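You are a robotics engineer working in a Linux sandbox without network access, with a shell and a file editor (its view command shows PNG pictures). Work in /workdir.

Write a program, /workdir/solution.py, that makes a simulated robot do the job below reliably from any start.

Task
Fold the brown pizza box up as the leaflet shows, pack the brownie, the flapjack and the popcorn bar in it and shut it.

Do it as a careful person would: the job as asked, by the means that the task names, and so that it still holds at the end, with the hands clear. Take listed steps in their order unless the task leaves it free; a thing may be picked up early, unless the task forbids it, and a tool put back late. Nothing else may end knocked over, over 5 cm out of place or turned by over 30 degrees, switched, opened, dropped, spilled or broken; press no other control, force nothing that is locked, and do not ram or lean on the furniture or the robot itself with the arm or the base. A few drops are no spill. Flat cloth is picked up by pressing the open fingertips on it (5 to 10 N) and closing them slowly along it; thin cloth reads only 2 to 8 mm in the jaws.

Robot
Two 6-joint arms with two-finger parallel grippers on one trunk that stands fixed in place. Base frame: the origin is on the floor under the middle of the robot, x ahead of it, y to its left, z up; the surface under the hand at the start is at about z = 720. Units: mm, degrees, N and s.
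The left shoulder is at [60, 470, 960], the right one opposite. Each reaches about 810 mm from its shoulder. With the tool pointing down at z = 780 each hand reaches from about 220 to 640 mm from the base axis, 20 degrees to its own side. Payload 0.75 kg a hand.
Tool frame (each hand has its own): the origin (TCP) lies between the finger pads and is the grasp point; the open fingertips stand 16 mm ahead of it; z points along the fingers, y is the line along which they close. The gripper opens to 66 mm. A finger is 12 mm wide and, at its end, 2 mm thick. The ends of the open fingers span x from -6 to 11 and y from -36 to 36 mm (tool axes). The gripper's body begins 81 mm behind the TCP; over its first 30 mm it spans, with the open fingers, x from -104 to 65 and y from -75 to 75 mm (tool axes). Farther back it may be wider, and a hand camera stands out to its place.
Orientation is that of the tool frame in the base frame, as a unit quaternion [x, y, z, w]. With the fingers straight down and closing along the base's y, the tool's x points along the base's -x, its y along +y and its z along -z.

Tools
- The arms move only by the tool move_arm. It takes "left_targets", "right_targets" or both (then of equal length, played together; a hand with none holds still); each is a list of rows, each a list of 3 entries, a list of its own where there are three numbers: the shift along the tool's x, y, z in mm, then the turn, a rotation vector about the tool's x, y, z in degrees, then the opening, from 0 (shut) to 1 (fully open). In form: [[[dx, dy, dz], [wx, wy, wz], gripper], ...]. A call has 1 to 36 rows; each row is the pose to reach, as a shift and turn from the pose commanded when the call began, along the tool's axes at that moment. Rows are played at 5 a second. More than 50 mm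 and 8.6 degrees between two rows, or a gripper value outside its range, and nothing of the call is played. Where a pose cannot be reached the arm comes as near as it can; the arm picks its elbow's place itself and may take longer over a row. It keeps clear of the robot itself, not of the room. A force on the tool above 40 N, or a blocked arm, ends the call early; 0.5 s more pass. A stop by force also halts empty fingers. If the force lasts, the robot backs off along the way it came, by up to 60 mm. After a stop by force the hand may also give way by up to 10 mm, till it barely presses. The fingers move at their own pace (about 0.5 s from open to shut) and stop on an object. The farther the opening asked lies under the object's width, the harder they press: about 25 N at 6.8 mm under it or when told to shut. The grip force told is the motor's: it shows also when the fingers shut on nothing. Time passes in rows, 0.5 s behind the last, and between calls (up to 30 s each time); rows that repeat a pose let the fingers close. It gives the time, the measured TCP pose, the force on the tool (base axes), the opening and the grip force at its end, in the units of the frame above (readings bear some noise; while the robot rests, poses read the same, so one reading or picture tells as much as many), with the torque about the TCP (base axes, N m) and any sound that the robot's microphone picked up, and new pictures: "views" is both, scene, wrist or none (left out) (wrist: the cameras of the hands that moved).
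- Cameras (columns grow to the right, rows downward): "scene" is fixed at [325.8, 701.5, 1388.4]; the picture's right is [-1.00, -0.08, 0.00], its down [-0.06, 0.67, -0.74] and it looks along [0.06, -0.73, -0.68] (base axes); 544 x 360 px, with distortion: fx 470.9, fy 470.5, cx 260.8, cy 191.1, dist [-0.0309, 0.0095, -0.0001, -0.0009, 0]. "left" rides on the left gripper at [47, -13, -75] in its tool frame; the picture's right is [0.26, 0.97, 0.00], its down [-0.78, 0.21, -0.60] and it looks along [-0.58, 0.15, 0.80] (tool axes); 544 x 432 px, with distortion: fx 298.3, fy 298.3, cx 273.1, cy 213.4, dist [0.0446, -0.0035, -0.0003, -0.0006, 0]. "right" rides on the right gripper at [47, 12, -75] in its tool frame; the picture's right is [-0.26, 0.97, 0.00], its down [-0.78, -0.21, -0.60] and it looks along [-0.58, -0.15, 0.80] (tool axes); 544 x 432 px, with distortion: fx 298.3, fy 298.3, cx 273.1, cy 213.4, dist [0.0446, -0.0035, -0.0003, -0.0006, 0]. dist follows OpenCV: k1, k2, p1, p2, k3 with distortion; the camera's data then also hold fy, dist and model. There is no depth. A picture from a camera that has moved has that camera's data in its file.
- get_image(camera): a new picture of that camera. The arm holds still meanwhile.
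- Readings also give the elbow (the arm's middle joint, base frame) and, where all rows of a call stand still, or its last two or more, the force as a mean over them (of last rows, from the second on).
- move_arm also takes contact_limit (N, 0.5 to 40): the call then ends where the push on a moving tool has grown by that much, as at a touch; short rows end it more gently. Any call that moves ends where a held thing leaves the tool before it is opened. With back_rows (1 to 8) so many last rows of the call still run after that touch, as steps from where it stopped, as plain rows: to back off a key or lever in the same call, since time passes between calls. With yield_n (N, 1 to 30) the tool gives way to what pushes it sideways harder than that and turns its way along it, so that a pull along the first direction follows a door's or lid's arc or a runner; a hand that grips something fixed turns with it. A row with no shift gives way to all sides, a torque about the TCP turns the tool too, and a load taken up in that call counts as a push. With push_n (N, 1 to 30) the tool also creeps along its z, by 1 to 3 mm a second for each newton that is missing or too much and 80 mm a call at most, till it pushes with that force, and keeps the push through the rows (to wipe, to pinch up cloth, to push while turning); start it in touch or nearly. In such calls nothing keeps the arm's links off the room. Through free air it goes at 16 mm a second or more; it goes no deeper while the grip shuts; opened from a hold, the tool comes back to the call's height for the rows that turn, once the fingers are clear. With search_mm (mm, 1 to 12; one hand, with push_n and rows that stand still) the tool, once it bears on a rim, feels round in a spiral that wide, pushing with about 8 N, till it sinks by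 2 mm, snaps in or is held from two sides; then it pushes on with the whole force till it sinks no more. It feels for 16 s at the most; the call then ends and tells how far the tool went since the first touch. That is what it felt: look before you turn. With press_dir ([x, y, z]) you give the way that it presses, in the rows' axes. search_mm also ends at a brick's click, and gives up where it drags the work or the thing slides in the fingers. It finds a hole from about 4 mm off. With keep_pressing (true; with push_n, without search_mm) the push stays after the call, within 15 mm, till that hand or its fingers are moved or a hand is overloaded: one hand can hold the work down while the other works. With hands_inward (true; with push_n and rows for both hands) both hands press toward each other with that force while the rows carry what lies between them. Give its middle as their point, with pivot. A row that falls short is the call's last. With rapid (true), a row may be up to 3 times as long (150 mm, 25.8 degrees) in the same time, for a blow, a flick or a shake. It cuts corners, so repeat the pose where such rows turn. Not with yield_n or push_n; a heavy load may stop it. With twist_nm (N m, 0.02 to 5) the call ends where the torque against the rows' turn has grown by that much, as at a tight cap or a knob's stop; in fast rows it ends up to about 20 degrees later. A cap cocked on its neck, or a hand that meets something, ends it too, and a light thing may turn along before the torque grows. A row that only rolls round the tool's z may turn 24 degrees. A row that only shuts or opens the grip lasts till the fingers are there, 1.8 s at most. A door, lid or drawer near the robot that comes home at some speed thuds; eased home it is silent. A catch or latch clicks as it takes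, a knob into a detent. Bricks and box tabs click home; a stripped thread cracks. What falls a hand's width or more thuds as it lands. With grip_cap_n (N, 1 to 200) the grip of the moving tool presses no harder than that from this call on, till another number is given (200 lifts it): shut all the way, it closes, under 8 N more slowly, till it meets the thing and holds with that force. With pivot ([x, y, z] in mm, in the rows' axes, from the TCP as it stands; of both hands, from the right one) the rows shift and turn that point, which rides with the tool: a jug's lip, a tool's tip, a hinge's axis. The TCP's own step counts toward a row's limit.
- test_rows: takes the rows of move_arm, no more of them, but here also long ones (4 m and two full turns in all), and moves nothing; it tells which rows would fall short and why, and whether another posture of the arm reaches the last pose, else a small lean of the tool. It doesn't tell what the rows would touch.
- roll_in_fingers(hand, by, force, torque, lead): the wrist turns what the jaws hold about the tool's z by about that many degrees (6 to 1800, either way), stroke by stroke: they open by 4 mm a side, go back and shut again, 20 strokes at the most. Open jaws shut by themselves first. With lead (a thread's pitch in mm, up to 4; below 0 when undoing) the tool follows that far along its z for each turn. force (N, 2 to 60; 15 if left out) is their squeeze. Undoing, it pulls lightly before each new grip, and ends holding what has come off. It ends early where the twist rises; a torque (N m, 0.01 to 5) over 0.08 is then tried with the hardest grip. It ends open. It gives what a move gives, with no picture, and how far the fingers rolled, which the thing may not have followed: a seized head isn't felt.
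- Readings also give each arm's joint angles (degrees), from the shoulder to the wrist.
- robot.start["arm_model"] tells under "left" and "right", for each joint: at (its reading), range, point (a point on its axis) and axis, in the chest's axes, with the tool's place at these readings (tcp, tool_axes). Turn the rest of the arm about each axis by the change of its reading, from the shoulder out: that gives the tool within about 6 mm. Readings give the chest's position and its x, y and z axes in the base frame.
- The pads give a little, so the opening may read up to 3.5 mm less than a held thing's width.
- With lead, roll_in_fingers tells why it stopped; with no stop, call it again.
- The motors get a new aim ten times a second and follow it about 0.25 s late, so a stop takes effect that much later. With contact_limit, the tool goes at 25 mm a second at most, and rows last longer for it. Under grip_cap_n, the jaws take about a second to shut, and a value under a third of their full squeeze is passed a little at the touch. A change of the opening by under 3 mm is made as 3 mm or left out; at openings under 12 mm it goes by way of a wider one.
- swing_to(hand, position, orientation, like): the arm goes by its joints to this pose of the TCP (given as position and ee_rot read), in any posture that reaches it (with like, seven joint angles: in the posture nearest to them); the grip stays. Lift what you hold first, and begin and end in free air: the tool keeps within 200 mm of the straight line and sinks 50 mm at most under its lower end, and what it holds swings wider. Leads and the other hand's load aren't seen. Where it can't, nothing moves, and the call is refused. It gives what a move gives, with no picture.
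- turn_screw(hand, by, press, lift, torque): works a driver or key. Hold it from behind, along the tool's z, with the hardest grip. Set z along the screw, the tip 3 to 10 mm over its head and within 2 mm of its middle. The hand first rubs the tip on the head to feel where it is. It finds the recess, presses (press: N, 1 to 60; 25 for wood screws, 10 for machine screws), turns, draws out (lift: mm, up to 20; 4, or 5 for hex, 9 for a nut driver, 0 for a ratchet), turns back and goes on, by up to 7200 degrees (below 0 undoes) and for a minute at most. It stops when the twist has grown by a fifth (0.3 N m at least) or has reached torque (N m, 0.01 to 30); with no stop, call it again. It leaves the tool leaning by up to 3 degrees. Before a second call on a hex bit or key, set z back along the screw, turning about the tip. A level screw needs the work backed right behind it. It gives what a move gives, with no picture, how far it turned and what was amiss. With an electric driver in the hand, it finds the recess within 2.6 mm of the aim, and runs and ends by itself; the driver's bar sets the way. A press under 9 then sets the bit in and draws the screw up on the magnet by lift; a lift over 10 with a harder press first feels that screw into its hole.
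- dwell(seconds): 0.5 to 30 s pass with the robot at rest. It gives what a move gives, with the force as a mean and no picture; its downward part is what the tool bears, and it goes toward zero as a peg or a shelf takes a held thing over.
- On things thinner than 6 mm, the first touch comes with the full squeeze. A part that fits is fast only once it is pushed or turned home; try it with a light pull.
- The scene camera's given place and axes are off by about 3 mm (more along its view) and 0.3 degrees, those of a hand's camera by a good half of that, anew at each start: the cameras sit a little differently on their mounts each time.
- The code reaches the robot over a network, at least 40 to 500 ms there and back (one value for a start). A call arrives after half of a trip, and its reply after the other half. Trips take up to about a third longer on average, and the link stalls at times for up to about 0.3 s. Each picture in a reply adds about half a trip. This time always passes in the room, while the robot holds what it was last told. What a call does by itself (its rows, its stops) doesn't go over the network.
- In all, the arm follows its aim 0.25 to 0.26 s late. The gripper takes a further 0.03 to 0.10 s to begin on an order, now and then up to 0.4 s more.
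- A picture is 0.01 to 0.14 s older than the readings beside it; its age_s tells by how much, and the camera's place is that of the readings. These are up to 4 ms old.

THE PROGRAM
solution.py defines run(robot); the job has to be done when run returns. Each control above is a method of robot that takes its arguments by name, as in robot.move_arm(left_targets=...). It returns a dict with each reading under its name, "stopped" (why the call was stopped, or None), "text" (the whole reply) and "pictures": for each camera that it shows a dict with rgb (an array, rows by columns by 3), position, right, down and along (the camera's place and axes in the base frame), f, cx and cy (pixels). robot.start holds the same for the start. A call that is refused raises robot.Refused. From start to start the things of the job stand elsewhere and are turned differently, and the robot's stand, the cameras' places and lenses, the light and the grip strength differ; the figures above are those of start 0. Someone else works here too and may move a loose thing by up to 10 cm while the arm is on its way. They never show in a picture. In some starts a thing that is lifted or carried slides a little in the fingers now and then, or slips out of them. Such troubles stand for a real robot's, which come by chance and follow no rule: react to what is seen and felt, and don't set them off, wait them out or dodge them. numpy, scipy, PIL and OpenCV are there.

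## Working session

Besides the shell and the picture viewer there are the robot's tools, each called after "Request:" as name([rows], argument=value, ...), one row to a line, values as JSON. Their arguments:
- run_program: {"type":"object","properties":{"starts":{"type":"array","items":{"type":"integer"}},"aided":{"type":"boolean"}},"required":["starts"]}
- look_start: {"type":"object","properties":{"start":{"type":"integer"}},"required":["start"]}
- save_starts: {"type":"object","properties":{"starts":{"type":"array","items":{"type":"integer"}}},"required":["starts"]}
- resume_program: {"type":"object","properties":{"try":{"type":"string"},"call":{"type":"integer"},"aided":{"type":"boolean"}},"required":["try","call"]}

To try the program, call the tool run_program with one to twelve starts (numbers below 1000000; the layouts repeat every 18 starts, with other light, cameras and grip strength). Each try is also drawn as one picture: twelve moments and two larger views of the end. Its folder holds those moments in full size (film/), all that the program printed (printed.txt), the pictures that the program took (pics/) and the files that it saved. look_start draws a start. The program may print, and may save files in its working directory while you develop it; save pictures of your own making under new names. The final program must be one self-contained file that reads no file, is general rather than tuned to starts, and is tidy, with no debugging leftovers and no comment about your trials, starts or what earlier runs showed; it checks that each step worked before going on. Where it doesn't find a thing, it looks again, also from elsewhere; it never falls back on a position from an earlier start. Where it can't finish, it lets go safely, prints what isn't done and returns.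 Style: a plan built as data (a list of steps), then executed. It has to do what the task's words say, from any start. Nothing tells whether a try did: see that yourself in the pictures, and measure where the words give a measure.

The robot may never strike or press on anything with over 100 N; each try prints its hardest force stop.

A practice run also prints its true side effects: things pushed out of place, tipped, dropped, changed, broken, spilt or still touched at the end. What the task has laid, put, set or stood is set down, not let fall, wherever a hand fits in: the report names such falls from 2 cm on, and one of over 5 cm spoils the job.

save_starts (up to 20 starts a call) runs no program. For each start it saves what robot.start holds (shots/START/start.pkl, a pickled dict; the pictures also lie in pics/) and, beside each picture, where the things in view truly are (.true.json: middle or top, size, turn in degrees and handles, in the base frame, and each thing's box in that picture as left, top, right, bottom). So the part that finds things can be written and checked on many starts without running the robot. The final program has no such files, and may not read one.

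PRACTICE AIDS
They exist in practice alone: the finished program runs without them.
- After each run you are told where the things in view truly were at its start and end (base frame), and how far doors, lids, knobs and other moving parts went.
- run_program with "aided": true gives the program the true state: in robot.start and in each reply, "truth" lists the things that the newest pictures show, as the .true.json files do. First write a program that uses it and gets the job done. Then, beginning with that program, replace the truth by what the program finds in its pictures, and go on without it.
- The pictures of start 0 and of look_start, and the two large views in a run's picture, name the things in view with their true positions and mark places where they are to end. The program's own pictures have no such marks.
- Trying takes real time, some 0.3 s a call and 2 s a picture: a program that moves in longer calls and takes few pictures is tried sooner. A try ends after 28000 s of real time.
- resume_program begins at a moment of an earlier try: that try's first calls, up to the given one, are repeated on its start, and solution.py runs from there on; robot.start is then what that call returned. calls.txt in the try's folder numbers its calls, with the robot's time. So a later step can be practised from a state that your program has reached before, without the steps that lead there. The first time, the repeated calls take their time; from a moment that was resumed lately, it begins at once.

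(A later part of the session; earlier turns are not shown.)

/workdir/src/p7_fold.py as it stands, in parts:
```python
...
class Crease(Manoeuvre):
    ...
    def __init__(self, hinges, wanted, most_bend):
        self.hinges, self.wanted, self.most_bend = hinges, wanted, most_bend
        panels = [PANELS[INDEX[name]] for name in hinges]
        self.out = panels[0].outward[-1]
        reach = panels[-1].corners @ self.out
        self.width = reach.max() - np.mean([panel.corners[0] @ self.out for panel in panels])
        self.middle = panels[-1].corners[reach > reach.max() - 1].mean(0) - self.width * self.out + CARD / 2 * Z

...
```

```bash
cd /workdir && sed -i 's/self.out = panels\[0\].outward\[-1\]/self.out = -panels[0].outward[-1]/' src/p7_fold.py && export OMP_NUM_THREADS=1 && time python3 dev/loc.py 0 0 1 -v 2>&1 | tail -60; cat tmp/lay.py tmp/base.py dev/hook.py dev/x0.py dev/tail.py dev/e8.py
```

```text
   t5 r22 e[-2. -2.  9.] F[9. 4. 8.] g66/0 [ 369. -119.  195.]   
   t6 r2 e[-0. -0.  2.] F[8. 4. 8.] g66/0 [ 369. -119.  195.]   
   t9 r9 e[-0. -0.  2.] F[ 9.  4. 29.] g66/0 [ 369. -119.  195.]   
   t11 r6 e[-0. -0.  2.] F[-7. -3. 11.] g62/6 [ 369. -119.  195.] FS=3  
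   t15 r15 e[  8.   2. -14.] F[-12.  -6.  -6.] g0/11 [ 378. -117.  195.] FS=8  
   t18 r13 e[-3. -2. 11.] F[7. 3. 5.] g66/0 [ 378. -117.  195.] FS=8  
FS=8
   t20 r4 e[ 2.  1. -7.] F[-1. -1.  7.] g66/0 [ 378. -117.  195.]   
   t21 r3 e[ 1.  0. -1.] F[2. 0. 7.] g66/0 [ 378. -117.  195.]   
   t24 r9 e[1. 0. 2.] F[10.  4. 31.] g66/0 [ 378. -117.  195.]   
   t26 r6 e[0. 0. 2.] F[-7. -3. 12.] g63/6 [ 378. -117.  195.] FS=11  
   t30 r15 e[-0.  2.  0.] F[-10.  -3.  10.] g46/11 [ 368. -122.  195.] FS=41  
   t34 r17 e[-1.  2. -1.] F[ 0.  0. -7.] g66/0 [ 366. -123.  195.] FS=16  
FS=16
   t35 r4 e[ 0.  0. -0.] F[7. 5. 8.] g66/0 [ 366. -123.  195.]   
   t37 r3 e[ 0. -1.  1.] F[-1. -0.  6.] g66/0 [ 366. -123.  195.]   
   t39 r9 e[ 0. -1.  2.] F[ 6.  3. 29.] g66/0 [ 366. -123.  195.]   
   t41 r6 e[ 0. -1.  2.] F[-7. -4. 11.] g62/6 [ 366. -123.  195.] FS=19  
   t45 r15 e[-2.  1.  1.] F[-13.  -5.   7.] g45/11 [ 356. -127.  195.] FS=51  
   t49 r17 e[-0.  1. -1.] F[ 0.  0. -7.] g66/0 [ 353. -128.  195.] FS=22  
FS=22
   t51 r4 e[ 1. -2.  0.] F[8. 4. 8.] g66/0 [ 353. -128.  195.]   
   t52 r3 e[-0. -1.  1.] F[-1. -1.  7.] g66/0 [ 353. -128.  195.]   
   t55 r8 e[ 0. -1.  2.] F[ 6.  3. 30.] g66/0 [ 353. -128.  195.]   
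   t57 r6 e[-0. -0.  2.] F[-7. -4. 11.] g62/6 [ 353. -128.  195.] FS=26  
   t60 r13 e[-3.  2. -0.] F[-16.  -6.   4.] g44/11 [ 343. -133.  196.] FS=56  
   t64 r16 e[-1.  1. -1.] F[ 1.  0. -7.] g66/0 [ 339. -135.  196.] FS=25  
FS=25
   t66 r3 e[-0. -1.  1.] F[-8. -4. -8.] g66/0 [ 339. -135.  196.]   
   t67 r3 e[ 2. -1.  0.] F[4. 2. 8.] g66/0 [ 339. -135.  196.]   
   t70 r9 e[1. 0. 2.] F[10.  5. 32.] g66/0 [ 339. -135.  196.]   
   t72 r6 e[1. 0. 2.] F[-6. -3. 12.] g61/6 [ 339. -135.  196.] FS=29  
   t75 r13 e[-2.  2. -0.] F[-13.  -5.   6.] g43/11 [ 329. -139.  196.] FS=59  
   t79 r18 e[-1.  2. -1.] F[ 1.  0. -7.] g66/0 [ 326. -141.  196.] FS=27  
FS=27
   t87 r32 e[-1.  1.  1.] F[-8. -4. -9.] g66/0 [ 326. -141.  196.]   
   t88 r4 e[0. 0. 0.] F[-1. -0.  7.] g66/0 [ 326. -141.  196.]   
   t91 r9 e[1. 0. 2.] F[ 6.  3. 32.] g66/0 [ 326. -141.  196.]   
   t93 r6 e[-0.  0.  2.] F[-8. -3. 11.] g63/6 [ 326. -141.  196.] FS=31  
!the right arm does not reach
0: 93s (10) FS=8, FS=16, FS=22, FS=25, FS=27, !the right arm does not reach, FAILED 0
exec(open('/workdir/tmp/base.py').read())
import json
def layout(s):
    T={}
    for c in('scene','left','right'):
        for t in json.load(open(f'/workdir/shots/{s}/pics/000_{c}.true.json'))['things']: T[t['name']]=t
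    return T
if __name__=='__main__':
    ims=[]
    for s in range(18):
        T=layout(s); b=Box(np.r_[flat_truth(T.values()),np.zeros(14)]); im=np.full((260,330,3),255,'uint8')
        px=lambda p:np.int32([(520-np.asarray(p)[...,1])/4,(1000-np.asarray(p)[...,0])/4]).T
        for p in PANELS: cv2.polylines(im,[px(b.corners(p.name))],True,(0,80,160))
        for n in('leaflet','small baking tray','brownie','flapjack','popcorn bar'):
            if n in T:
                t=T[n]; c=vec(*t['centre'])+(np.array([[1,1,0],[1,-1,0],[-1,-1,0],[-1,1,0]])*t['size']/2)@turn(Z,t['yaw']).T; cv2.polylines(im,[px(c)],True,(0,0,0))
        for h in HANDS:
            for r in(595,715): cv2.circle(im,px(SHOULDER[h]).tolist(),r//4,(255,180,180))
        cv2.line(im,(0,204),(330,204),(0,0,255)); ims.append(im)
        print(s,b.state[:3].round(),[(n[:4],T[n]['centre'][:2],T[n]['yaw']) for n in T if n[:4] in('leaf','smal')],[n for n in T if n[:4] not in('leaf','smal','brow','flap','popc')])
    mont(ims,'/workdir/tmp/a.png',5,1,list(map(str,range(18))))
import glob,pickle,sys,time
sys.path.insert(0,'/workdir/tmp')
for f in sorted(glob.glob('/workdir/src/p*.py')): exec(compile(open(f).read(),f,'exec'))
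from mont import mont
np.set_printoptions(precision=2,suppress=True,linewidth=220)
def loadall(p):
    L=[]
    with open(p,'rb') as f:
        while 1:
            try: L.append(pickle.load(f))
            except EOFError: return L
CEN={'front wall':(0,-116.2),'wall top':(0,-144.2),'right side':(111.1,0),'left side':(-111.1,0),'inner wall':(0,-171.5),'back wall':(0,116.3),'lid':(0,227.4),'':(0,0),'left front ear':(-111,-117.6),'right front ear':(111,-117.6),'left back ear':(-111,115.85),'right back ear':(111,115.85)}
def flat_truth(things):
    T={t['name'][16:]:t for t in things if t['name'].startswith('brown p')}
    a=np.array([complex(*CEN[k]) for k in CEN if k in T]); b=np.array([complex(*T[k]['centre'][:2]) for k in CEN if k in T])
    yaw=np.angle(((b-b.mean())*np.conj(a-a.mean())).sum()); t=b.mean()-a.mean()*np.exp(1j*yaw); return vec(t.real,t.imag,np.degrees(yaw)%360)
def overlay(tr,v,box=None,sc=1):
    im=cv2.resize((255*(v.rgb[...,::-1]/255)**.75).astype('uint8'),None,fx=sc,fy=sc,interpolation=cv2.INTER_CUBIC); ch,m,px,dark=tr.strokes_in(v,box or tr.box)
    if len(ch):
        for p,c in zip(px,v.peaks(px,dark)): cv2.line(im,*(((p[0,[2,-3]]+.5)*sc-.5)*16).astype(int).tolist(),(0,int(255*c),int(255*(1-c))),1,cv2.LINE_AA,4)
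    return im
def rundir(n): return sorted(glob.glob(f'/workdir/runs/{n}*'))[-1]
def withpics(d,r):
    for c,p in r['pictures'].items(): p['rgb']=cv2.imread(glob.glob(f"{d}/{c}_{r['n']:03d}_*.jpg")[0])[...,::-1]
    return r
def tracker_at(r):
    t=Tracker(r['track'][2]); t.state=r['track'][0].copy(); t.spread=r['track'][1].astype(float); return t

# ---- development recorder
import pickle, time, copy, traceback
np.set_printoptions(precision=1, suppress=True, linewidth=200)
def LOG(*a):
    with open('log.txt','a') as f: print(*a,file=f)
SH={'front wall':'front','wall top':'top','inner wall':'inner','back wall':'back','lid':'lid','lid flap':'flap','right side':'near side','right front ear':'near front ear','right back ear':'near back ear','right lid wing':'near wing','left side':'far side','left front ear':'far front ear','left back ear':'far back ear','left lid wing':'far wing'}
def ABB(n): return ''.join(w[0] for w in n.split()).upper() if ' ' in n else n
class Rec:
    tag=''
    def __init__(s,robot):
        s.r=robot; s.start=robot.start; s.Refused=robot.Refused; s.n=0; s.rig=None; s.ang={}; s.box=None; s.note('start',robot.start,{})
    def note(s,name,r,k):
        o=''
        if r.get('pictures') and r.get('truth'):
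            T={t['name'][16:]:t for t in r['truth'] if t['name'].startswith('brown p')}
            if '' in T: o=f"TRUE {T['']['centre']} {T['']['yaw']%360} t{T['']['tilt']} "; s.box=vec(*T['']['centre'][:2],T['']['yaw']%360)
            for n,t in T.items():
                if n in SH: s.ang[SH[n]]=t['now']
            o+=' '.join(f"{ABB(SH[n])}={t['now']:.0f}" for n,t in T.items() if n in SH and abs(t['now'])>.6)
        e=''; want={}
        for h in HANDS:
            if h+'_targets' in k and s.rig:
                a=s.rig.arms[h]; B=s.rig.tracker.box.axes; want[h]=(a.command,a.joints,a.sense,a.droop.copy(),a.pose.push)
                m=a.measured(r); tz=vec(*[min((m.pos+m.rot@vec(x,sg*m.opening/2,z))[2]-720 for x,z in((-1.6,16.3),(8,16.9))) for sg in(-1,1)])
                if tz.max()<8: e+=f"z{tz} "
                e+=f"{h[0]}{len(k[h+'_targets'])}: e{(a.measured(r).pos-a.pose.pos)@B} F{(vec(*r[h+'_wrist_force'])@B).round()} T{(vec(*r[h+'_torque'])@m.rot)[0]:.2f} g{r[h+'_grip_width']}/{r[h+'_gripper_force']} "
        extra=[l for l in r.get('text','').split('\n') if l and not l.startswith(('left_','right_','chest','time','left joints','right joints','taken'))]
        LOG(s.n,f"t{r.get('time',0):.0f}",Rec.tag,name[:3],e,o,('!! '+str(extra)[:200]) if r.get('stopped') or extra else '')
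        d=dict(r,tag=Rec.tag,n=s.n,want=want,pictures={c:dict(p,rgb=None) for c,p in r.get('pictures',{}).items()},track=(s.rig.tracker.state.copy(),s.rig.tracker.spread.astype('f4'),s.rig.tracker.mounts) if s.rig else None)
        with open('log.pkl','ab') as f: pickle.dump(d,f)
        for c,p in r.get('pictures',{}).items(): cv2.imwrite(f'{c}_{s.n:03d}_{Rec.tag.replace(" ","")}.jpg',p['rgb'][...,::-1],[1,98,cv2.IMWRITE_JPEG_SAMPLING_FACTOR,cv2.IMWRITE_JPEG_SAMPLING_FACTOR_444])
    def __getattr__(s,name):
        def call(**k):
            r=getattr(s.r,name)(**k); s.n+=1; s.note(name,r,k); return r
        return call
def EST(tr): b=tr.box; return f"EST {b.state[:3]} "+' '.join(f"{ABB(p.name)}={b[p.name]:.0f}" for p in PANELS[1:] if abs(b[p.name])>.6)
_reaches=Arm.reaches
def reaches_logged(self,pose):
    ok=_reaches(self,pose)
    if not ok: Arm.last_miss=(Rec.tag,self.hand,np.degrees(self.readings_for(pose)))
    return ok
Arm.reaches=reaches_logged
def tool(ydir,lean=0,az=0):
    y=vec(cos(ydir),sin(ydir),0)
    return turn(vec(-sin(az),cos(az),0),lean)@np.column_stack([np.cross(y,-Z),y,-Z])
class XP:
    def __init__(s,robot):
        s.rec=Rec(robot); s.rig=s.rec.rig=Rig(s.rec); s.tr=s.rig.tracker
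    def find(s):
        rig=s.rig; tr=s.tr; Rec.tag='find'
        for h,p in(('left',vec(330,230,930)),('right',vec(330,-150,960))):
            R=tool(90,0); rig.reply=s.rec.swing_to(hand=h,position=p.tolist(),orientation=Rotation.from_matrix(R).as_quat().tolist())
            a=rig.arms[h]; a.restart(rig.reply,66); a.command=(p,R)
        v,=rig.views('right'); best=[]
        for c in blank_candidates(v):
            t=copy.deepcopy(tr); t.expect(Box(np.r_[c,np.zeros(14)]),[5,5,2]); t.refine([v],unknown_place=True); best.append((t.support([v],t.box).sum(),t))
        tr.__dict__.update(max(best,key=lambda b:b[0])[1].__dict__); LOG([b[0] for b in best],EST(tr))
        for p,R in(((0,40,170),tool(235,15,130)),((-20,60,130),tool(190,20,90)),((-30,30,100),tool(165,5,180))):
            s.go('cal',right=[s.P(p,R,66)],free=True,look=['right'])
    def P(s,p,R,g,tip=0,F=(0,0,0),gc=None):
        b=s.box if hasattr(s,'box') else s.tr.box; R=b.axes@R
        return Pose(b.to_base(p)-R@(TIP+Y*tip*g/2),R,g if gc is None else gc,b.axes@vec(*F))
    def go(s,tag,look=(),doubt=None,ang=None,pic=None,**k):
        Rec.tag=tag; paths={h:k.pop(h) for h in HANDS if h in k}
        if look or pic: k['views']=pic or 'wrist'; k['hold']=k.get('hold',1)
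        s.rig.move(paths,**k)
        if look:
            vs=s.rig.views(*look)
            if doubt is not None:
                s.tr.expect(s.tr.box.folded(s.rec.ang),np.r_[doubt,[3*(abs(s.rec.ang.get(p.name,0))>1) for p in PANELS[1:]]])
            s.tr.refine(vs); s.box=s.tr.box; LOG('     ',EST(s.tr),'sup %.2f'%s.tr.support(vs,s.box).mean())
_run=run
def run(robot):
    try: _run(robot)
    except Exception as e: LOG('EXC',traceback.format_exc()[-600:],getattr(Arm,'last_miss','')); print('EXC',str(e)[:80],getattr(Arm,'last_miss',''))
def run(robot):
    b=XP(robot); b.find(); rig=b.rig
    def OUT(*a):
        with open('out.txt','a') as f: print(*a,file=f)
    for name,hu,W,v,sg in (('far side',-86.5,49.2,30,-1),('near wing',82.5,38.5,240,1)):
        d=66-W-4
        def P(z,phi,g,gc,f): return b.P((hu-sg*d,v,z),tool(180,-sg*phi,0),g,sg,(0,0,-f),gc)
        def zs():
            m=rig.measured('right'); return vec(*[(m.pos+m.rot@vec(8,s*m.opening/2,16.9))[2]-720 for s in(sg,-sg)])
        def G(): return f"{rig.reply['right_grip_width']}/{rig.reply['right_gripper_force']:.0f}"
        b.go('above',right=[P(100,-2.6,66,66,0)],free=True,look=['right'])
        for k,(tilt,caps) in enumerate([(None,0)]+[(t,(12,)) for t in(0.8,1.4,2,2.6,3.2)]+[(t,(6,12)) for t in(0.8,1.4,2,2.6,3.2)]):
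            b.go('above',right=[P(25,-2.6,66,66,0)],free=True,look=['right'],doubt=[5,5,1] if k else None)
            if tilt is None:
                b.go('down',right=[P(2,2,66,66,0),P(2,2,66,66,20)],pace=6,hold=1); OUT(name,-2,zs())
                for t in (0,2,3,5,7): b.go('V',right=[P(max(2,66*sin(t)-1),-t,66,66,20)],pace=6,hold=1); OUT(name,t,zs())
            else:
                b.go('down',right=[P(2,-tilt,66,66,0),P(2,-tilt,66,66,20)],pace=6,hold=1); o=[zs()]
                b.go('pinch',right=[P(2,-tilt,66,0,20)],hold=3,grip_cap_n=caps[0]); o+=[G(),zs()]
                b.go('roll',right=[P(2,a,66,0,20) for a in (.7-tilt,1.4-tilt,2.1-tilt)],pace=8); o+=[G(),zs()]
                b.go('roll',right=[P(2,a,66,0,20) for a in (2.1-tilt,2,4,7,10)],pace=8,pic='wrist',grip_cap_n=caps[-1]); o+=[G(),zs()]
                OUT(tilt,caps,*o,'->',b.rec.ang.get(name))
                b.go('open',right=[P(2,10,66,66,0)],hold=2)
            b.go('up',right=[P(25,0,66,66,0)],free=True)
real	0m11.033s
user	0m10.870s
sys	0m0.096s
```

```bash
cd /workdir && cat dev/e7.py; ls runs; cut -c1-210 $(ls -d runs/019*|head -1)/log.txt | head -90
```

```text
def run(robot):
    b=XP(robot); b.find(); v=30; W=49.2; d=13.5
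    RL=tool(180,38,-75); RR=tool(180,15,130)
    L=lambda *p,F=(0,0,0): b.P(p,RL,0,0,F)
    R=lambda *p,F=(0,0,0),gc=None: b.P(p,RR,66,1,F,gc)
    b.go('above',right=[R(-142,v,100)],left=[b.P((30,-160,170),tool(240,15,-75),66)],free=True,look=HANDS)
    b.go('above',right=[R(-142,v,40)],left=[b.P((40,-100,110),RL,66)],free=True,look=HANDS)
    b.go('above',left=[L(45,-20,60),L(45,10,20)],free=True)
    b.go('down',left=[L(45,10,3),L(45,10,3,F=(0,0,-22))],pace=6,hold=1)
    for push in (9,12,7,14):
        b.go('above',right=[R(-142,v,15)],free=True,look=['right'],doubt=[3,3,1])
        b.go('down',right=[R(-142,v,0),R(-142,v,0,F=(0,0,-6))],pace=6,hold=1)
        b.go('push',right=[R(-135.7,v,0,F=(4,0,-6)),R(-134,v,0,F=(push+3,0,-5))],pace=3,hold=1,pic='wrist')
        def A(a): return R(-86.5-47.5*cos(a),v,47.5*sin(a),F=push*vec(cos(a),0,-sin(a))+min(a/15,2.5)*vec(sin(a),0,cos(a)))
        b.go('lift',right=[A(a) for a in (1,3,6,10,15)],pace=5,pic='wrist')
        if b.rec.ang['far side']>4: b.go('lift',right=[A(a) for a in range(20,61,5)],pace=6,pic='wrist')
        b.go('up',right=[R(-125,v,70),R(-145,v,70)],free=True,look=['right'],doubt=[10,10,2])
        if b.rec.ang['far side']>8: break
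    b.go('above',right=[R(-148,v,20)],left=[L(45,10,25),L(10,-35,25)],free=True,look=['right'],grip_cap_n=200)
    b.go('down',right=[R(-148,v,4)],left=[L(10,-35,3),L(10,-35,3,F=(0,0,-20))],pace=6,hold=2)
    def arc(a):
        e=vec(-86.5-W*cos(a)-1.5*sin(a),v,1.5+W*sin(a)-1.5*cos(a)); f=max(a,73)
        p=e-15*vec(-cos(f),0,sin(f)); p[2]=max(p[2],4)
        return R(*p,F=np.interp(a,[20,50,90,180],[0,3,5,9])*vec(sin(a),0,cos(a)))
    last=20
    for top in (90,130,150,180,180):
        b.go(f'a{top}',right=[arc(a) for a in range(last,top+1,10)],pace=8,hold=3,pic='wrist'); last=30
        b.go('rel',right=[arc(a).but(push=(0,0,0)) for a in range(top,29,-10)],pace=12,hold=2,look=['right'],doubt=[5,5,2])
    b.go('press',right=[arc(a) for a in range(30,181,10)]+[arc(180).but(push=(0,0,-20))],pace=8,hold=50,pic='both')
    b.go('rel',right=[arc(a).but(push=(0,0,0)) for a in range(180,29,-10)],pace=12,hold=2,pic='both')
002_start0
003_start0
003_start12
003_start3
003_start6
004_start12
005_start0
006_start0
007_start0
008_start0
009_start0
010_start0
011_start0
012_start0
013_start0
014_start0
015_start0
016_start0
017_start0
018_start0
019_start0
020_start0
020_start13
0 t0  sta  TRUE [369.0, -119.0, 721.0] 195.0 t0  
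1 t2 find swi   
2 t3 find swi   
3 t0 find get  TRUE [369.0, -119.0, 721.0] 195.0 t0  
[np.float64(107.67139511784973), np.float64(65.47602192404325), np.float64(62.94604073214344)] EST [ 369.7 -116.4  197.6] 
4 t8 cal mov r5: e[ 3.2  2.4 -2.6] F[ 9.  3. -0.] T0.02 g66.0/0.1  TRUE [369.0, -119.0, 721.0] 195.0 t0  
      EST [ 369.9 -120.4  194.5]  sup 0.89
5 t11 cal mov r9: e[-2.  -1.1 -0.7] F[-10.  -3.  -2.] T0.08 g66.0/0.1  TRUE [369.0, -119.0, 721.0] 195.0 t0  
      EST [ 369.7 -120.1  194.4]  sup 0.94
6 t13 cal mov r7: e[ 0.6 -0.4 -0.3] F[8. 6. 1.] T-0.05 g66.0/0.0  TRUE [369.0, -119.0, 721.0] 195.0 t0  
      EST [ 368.7 -120.5  194.9]  sup 0.85
7 t16 above mov l8: e[ 0.6 -1.8 -4.2] F[ 1. -9.  0.] T-0.07 g66.0/0.0 r8: e[ 0.2  0.8 -1.8] F[14.  4.  1.] T-0.06 g66.0/0.0  TRUE [369.0, -119.0, 721.0] 195.0 t0  
      EST [ 368.1 -119.9  194.9]  sup 0.90
8 t19 above mov l11: e[-0.2 -2.1 -0.3] F[-0.  2.  3.] T0.03 g66.0/0.1 r11: e[-0.1  0.4  0.7] F[-2. -1.  3.] T0.04 g66.0/0.0  TRUE [369.0, -119.0, 721.0] 195.0 t0  
      EST [ 367.5 -119.9  195. ]  sup 0.91
9 t21 above mov l6: e[ 1.1 -2.1 -4.2] F[  1. -13.   3.] T-0.05 g0.0/17.5   
10 t24 down mov z[1.2 1.2] l9: e[3.5 1.2 1.7] F[ 2. -1. 16.] T-0.10 g0.0/17.6   
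11 t25 above mov r2: e[ 1.6  1.1 -2.4] F[6. 1. 3.] T0.06 g66.0/0.0  TRUE [369.0, -119.0, 721.0] 195.0 t0  
      EST [ 367.3 -119.7  195. ]  sup 0.86
12 t27 down mov r6: e[-2.7  1.   2.5] F[14.  6. 10.] T-0.18 g65.1/0.0   
13 t29 push mov r6: e[0.6 2.1 3. ] F[-20.  -3.  -1.] T-0.45 g66.0/0.3  TRUE [368.0, -119.0, 721.0] 195.0 t0  
14 t31 lift mov r7: e[ 2.7  3.6 -2.8] F[-21.  -3.  -7.] T-0.40 g66.0/0.6  TRUE [365.0, -120.0, 721.0] 195.0 t0 FS=7 
15 t34 lift mov r10: e[14.8 -7.3 -9.7] F[-13.  -4.  -5.] T0.07 g66.0/0.1  TRUE [363.0, -122.0, 721.0] 194.0 t0  
16 t35 up mov r4: e[-1.4  0.7  1.8] F[15.  4.  2.] T-0.05 g66.0/0.1  TRUE [363.0, -122.0, 721.0] 194.0 t0  
      EST [ 360.7 -122.9  193.8]  sup 0.94
17 t36 above mov r3: e[-1.5 -1.   0.7] F[-2. -0.  3.] T0.06 g66.0/0.3  TRUE [363.0, -122.0, 721.0] 194.0 t0  
      EST [ 360.4 -123.2  193.5]  sup 0.90
18 t39 down mov r6: e[-0.5 -0.8  2.6] F[-2. -0. 12.] T-0.31 g65.1/0.0   
19 t41 push mov r7: e[3.1 2.2 3.6] F[-22.  -3.  -2.] T-0.57 g66.0/0.5  TRUE [359.0, -123.0, 721.0] 193.0 t0  
20 t43 lift mov r7: e[ 4.9  4.4 -2.3] F[-22.  -3.  -6.] T-0.46 g66.0/0.3  TRUE [357.0, -125.0, 721.0] 193.0 t0 FS=7 
21 t46 lift mov r10: e[ 22.9  -8.2 -14.6] F[-12.  -5.  -4.] T0.09 g66.0/0.0  TRUE [354.0, -127.0, 721.0] 192.0 t0 FS=2 
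22 t47 up mov r5: e[ 2.9 -0.6 -2. ] F[14.  4.  2.] T-0.06 g66.0/0.0  TRUE [354.0, -127.0, 721.0] 192.0 t0 FS=2 
      EST [ 352.3 -128.   192. ] FS=6 sup 0.96
23 t49 above mov r3: e[-1.9 -0.8 -0.1] F[-2. -1.  3.] T0.05 g66.0/0.0  TRUE [354.0, -127.0, 721.0] 192.0 t0 FS=2 
      EST [ 352.  -128.   191.9] FS=5 sup 0.92
24 t51 down mov r6: e[-0.4 -0.1  2.8] F[ 7.  2. 12.] T-0.44 g65.4/0.0   
25 t52 push mov r6: e[-0.5  1.6  3.3] F[-19.  -4.  -2.] T-0.52 g66.0/0.8  TRUE [354.0, -127.0, 721.0] 192.0 t0 FS=2 
26 t55 lift mov r7: e[-0.3  2.5  1.4] F[-19.  -4.  -7.] T-0.40 g66.0/0.5  TRUE [354.0, -127.0, 721.0] 192.0 t0 FS=15 
27 t57 lift mov r10: e[0.9 5.  0.4] F[-14.  -2.  -2.] T-0.19 g66.0/0.1  TRUE [353.0, -128.0, 721.0] 191.0 t0 FS=59 
28 t59 up mov r4: e[1.6 1.5 2. ] F[13.  5.  1.] T-0.04 g66.0/0.0  TRUE [353.0, -128.0, 721.0] 191.0 t0 FS=27 
      EST [ 350.6 -129.5  190.9] FS=27 sup 0.90
29 t61 above mov l8: e[-4.3  0.7  0.8] F[-3. 12. -6.] T0.02 g0.0/17.3 r8: e[ 0.7 -1.3 -1.2] F[ 0. -1.  3.] T0.05 g66.0/0.2  TRUE [354.0, -122.0, 721.0] 191.0 t0 FS=27 
      EST [ 350.7 -128.2  190.9] FS=27 sup 0.81
30 t64 down mov z[1.5 1.5] l11: e[-2.9  0.   1.9] F[-0.  2. 14.] T-0.17 g0.0/17.0 r11: e[-2.5 -1.5  0.9] F[11.  4.  3.] T-0.06 g66.0/0.0   
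31 t69 a90 mov r17: e[-0.6  2.1 -0.9] F[-13.  -3.  -6.] T0.01 g66.0/0.0  TRUE [350.0, -122.0, 721.0] 190.0 t0 FS=81 
32 t71 rel mov r10: e[-1.2  0.4  0.8] F[10.  3.  3.] T-0.02 g66.0/0.1  TRUE [350.0, -122.0, 721.0] 190.0 t0 FS=41 
      EST [ 347.4 -124.5  189. ] FS=41 sup 0.90
33 t76 a130 mov r18: e[-1.8  1.9  2.8] F[-12.  -2.   0.] T-0.04 g66.0/0.0  TRUE [348.0, -123.0, 721.0] 189.0 t0 FS=122 
34 t79 rel mov r14: e[-0.4 -0.6  0.5] F[10.  4.  3.] T0.06 g66.0/0.0  TRUE [348.0, -123.0, 721.0] 189.0 t0 FS=63 
      EST [ 345.1 -124.4  188.1] FS=64 sup 0.84
35 t84 a150 mov r20: e[-4.3 -0.   6.7] F[-8. -1.  8.] T-0.21 g66.0/0.1  TRUE [348.0, -123.0, 721.0] 189.0 t0 FS=137 FBE=-5 FFE=-5 
36 t88 rel mov r16: e[-1.7 -0.5  1.2] F[10.  4.  3.] T-0.08 g66.0/0.2  TRUE [348.0, -123.0, 721.0] 189.0 t0 FS=74 FBE=-1 FFE=-1 
      EST [ 342.1 -125.8  188.9] FS=72 FFE=-1 FBE=-1 sup 0.70
37 t94 a180 mov r23: e[-16.2  -2.3  14. ] F[-6.  0. 21.] T-0.51 g66.0/0.1  TRUE [348.0, -123.0, 721.0] 188.0 t0 FS=142 FBE=-16 FFE=-16 
38 t98 rel mov r19: e[-1.1 -1.   0.3] F[11.  3.  2.] T-0.05 g66.0/0.0  TRUE [347.0, -124.0, 721.0] 188.0 t0 FS=80 FBE=-4 FFE=-4 
      EST [ 343.2 -125.2  188.2] FS=80 FFE=-4 FBE=-4 sup 0.86
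39 t104 a180 mov r23: e[-16.   -3.3  13.4] F[-5.  0. 20.] T-0.47 g66.0/0.1  TRUE [347.0, -123.0, 721.0] 188.0 t0 FS=142 FBE=-16 FFE=-16 
40 t108 rel mov r19: e[-0.7 -0.3  1.2] F[10.  4.  3.] T-0.05 g66.0/0.1  TRUE [347.0, -124.0, 721.0] 188.0 t0 FS=83 FBE=-5 FFE=-5 
      EST [ 343.1 -125.5  188.1] FS=83 FFE=-5 FBE=-5 sup 0.83
41 t116 press mov r36: e[-15.9  -2.2  11.7] F[-4. -0. 24.] T-0.56 g66.0/0.2   
42 t124 press mov r36: e[-15.3  -2.2  10.8] F[-5.  0. 23.] T-0.56 g66.0/0.0   
43 t125 press mov r1: e[-15.2  -2.2  10.7] F[-4.  1. 24.] T-0.59 g66.0/0.1  TRUE [347.0, -123.0, 721.0] 188.0 t0 FS=148 FBE=-31 FFE=-31 
44 t130 rel mov r22: e[-1.3 -0.8  0.4] F[10.  4.  3.] T-0.03 g66.0/0.1  TRUE [347.0, -124.0, 721.0] 188.0 t0 FS=88 FBE=-15 FFE=-15 
```

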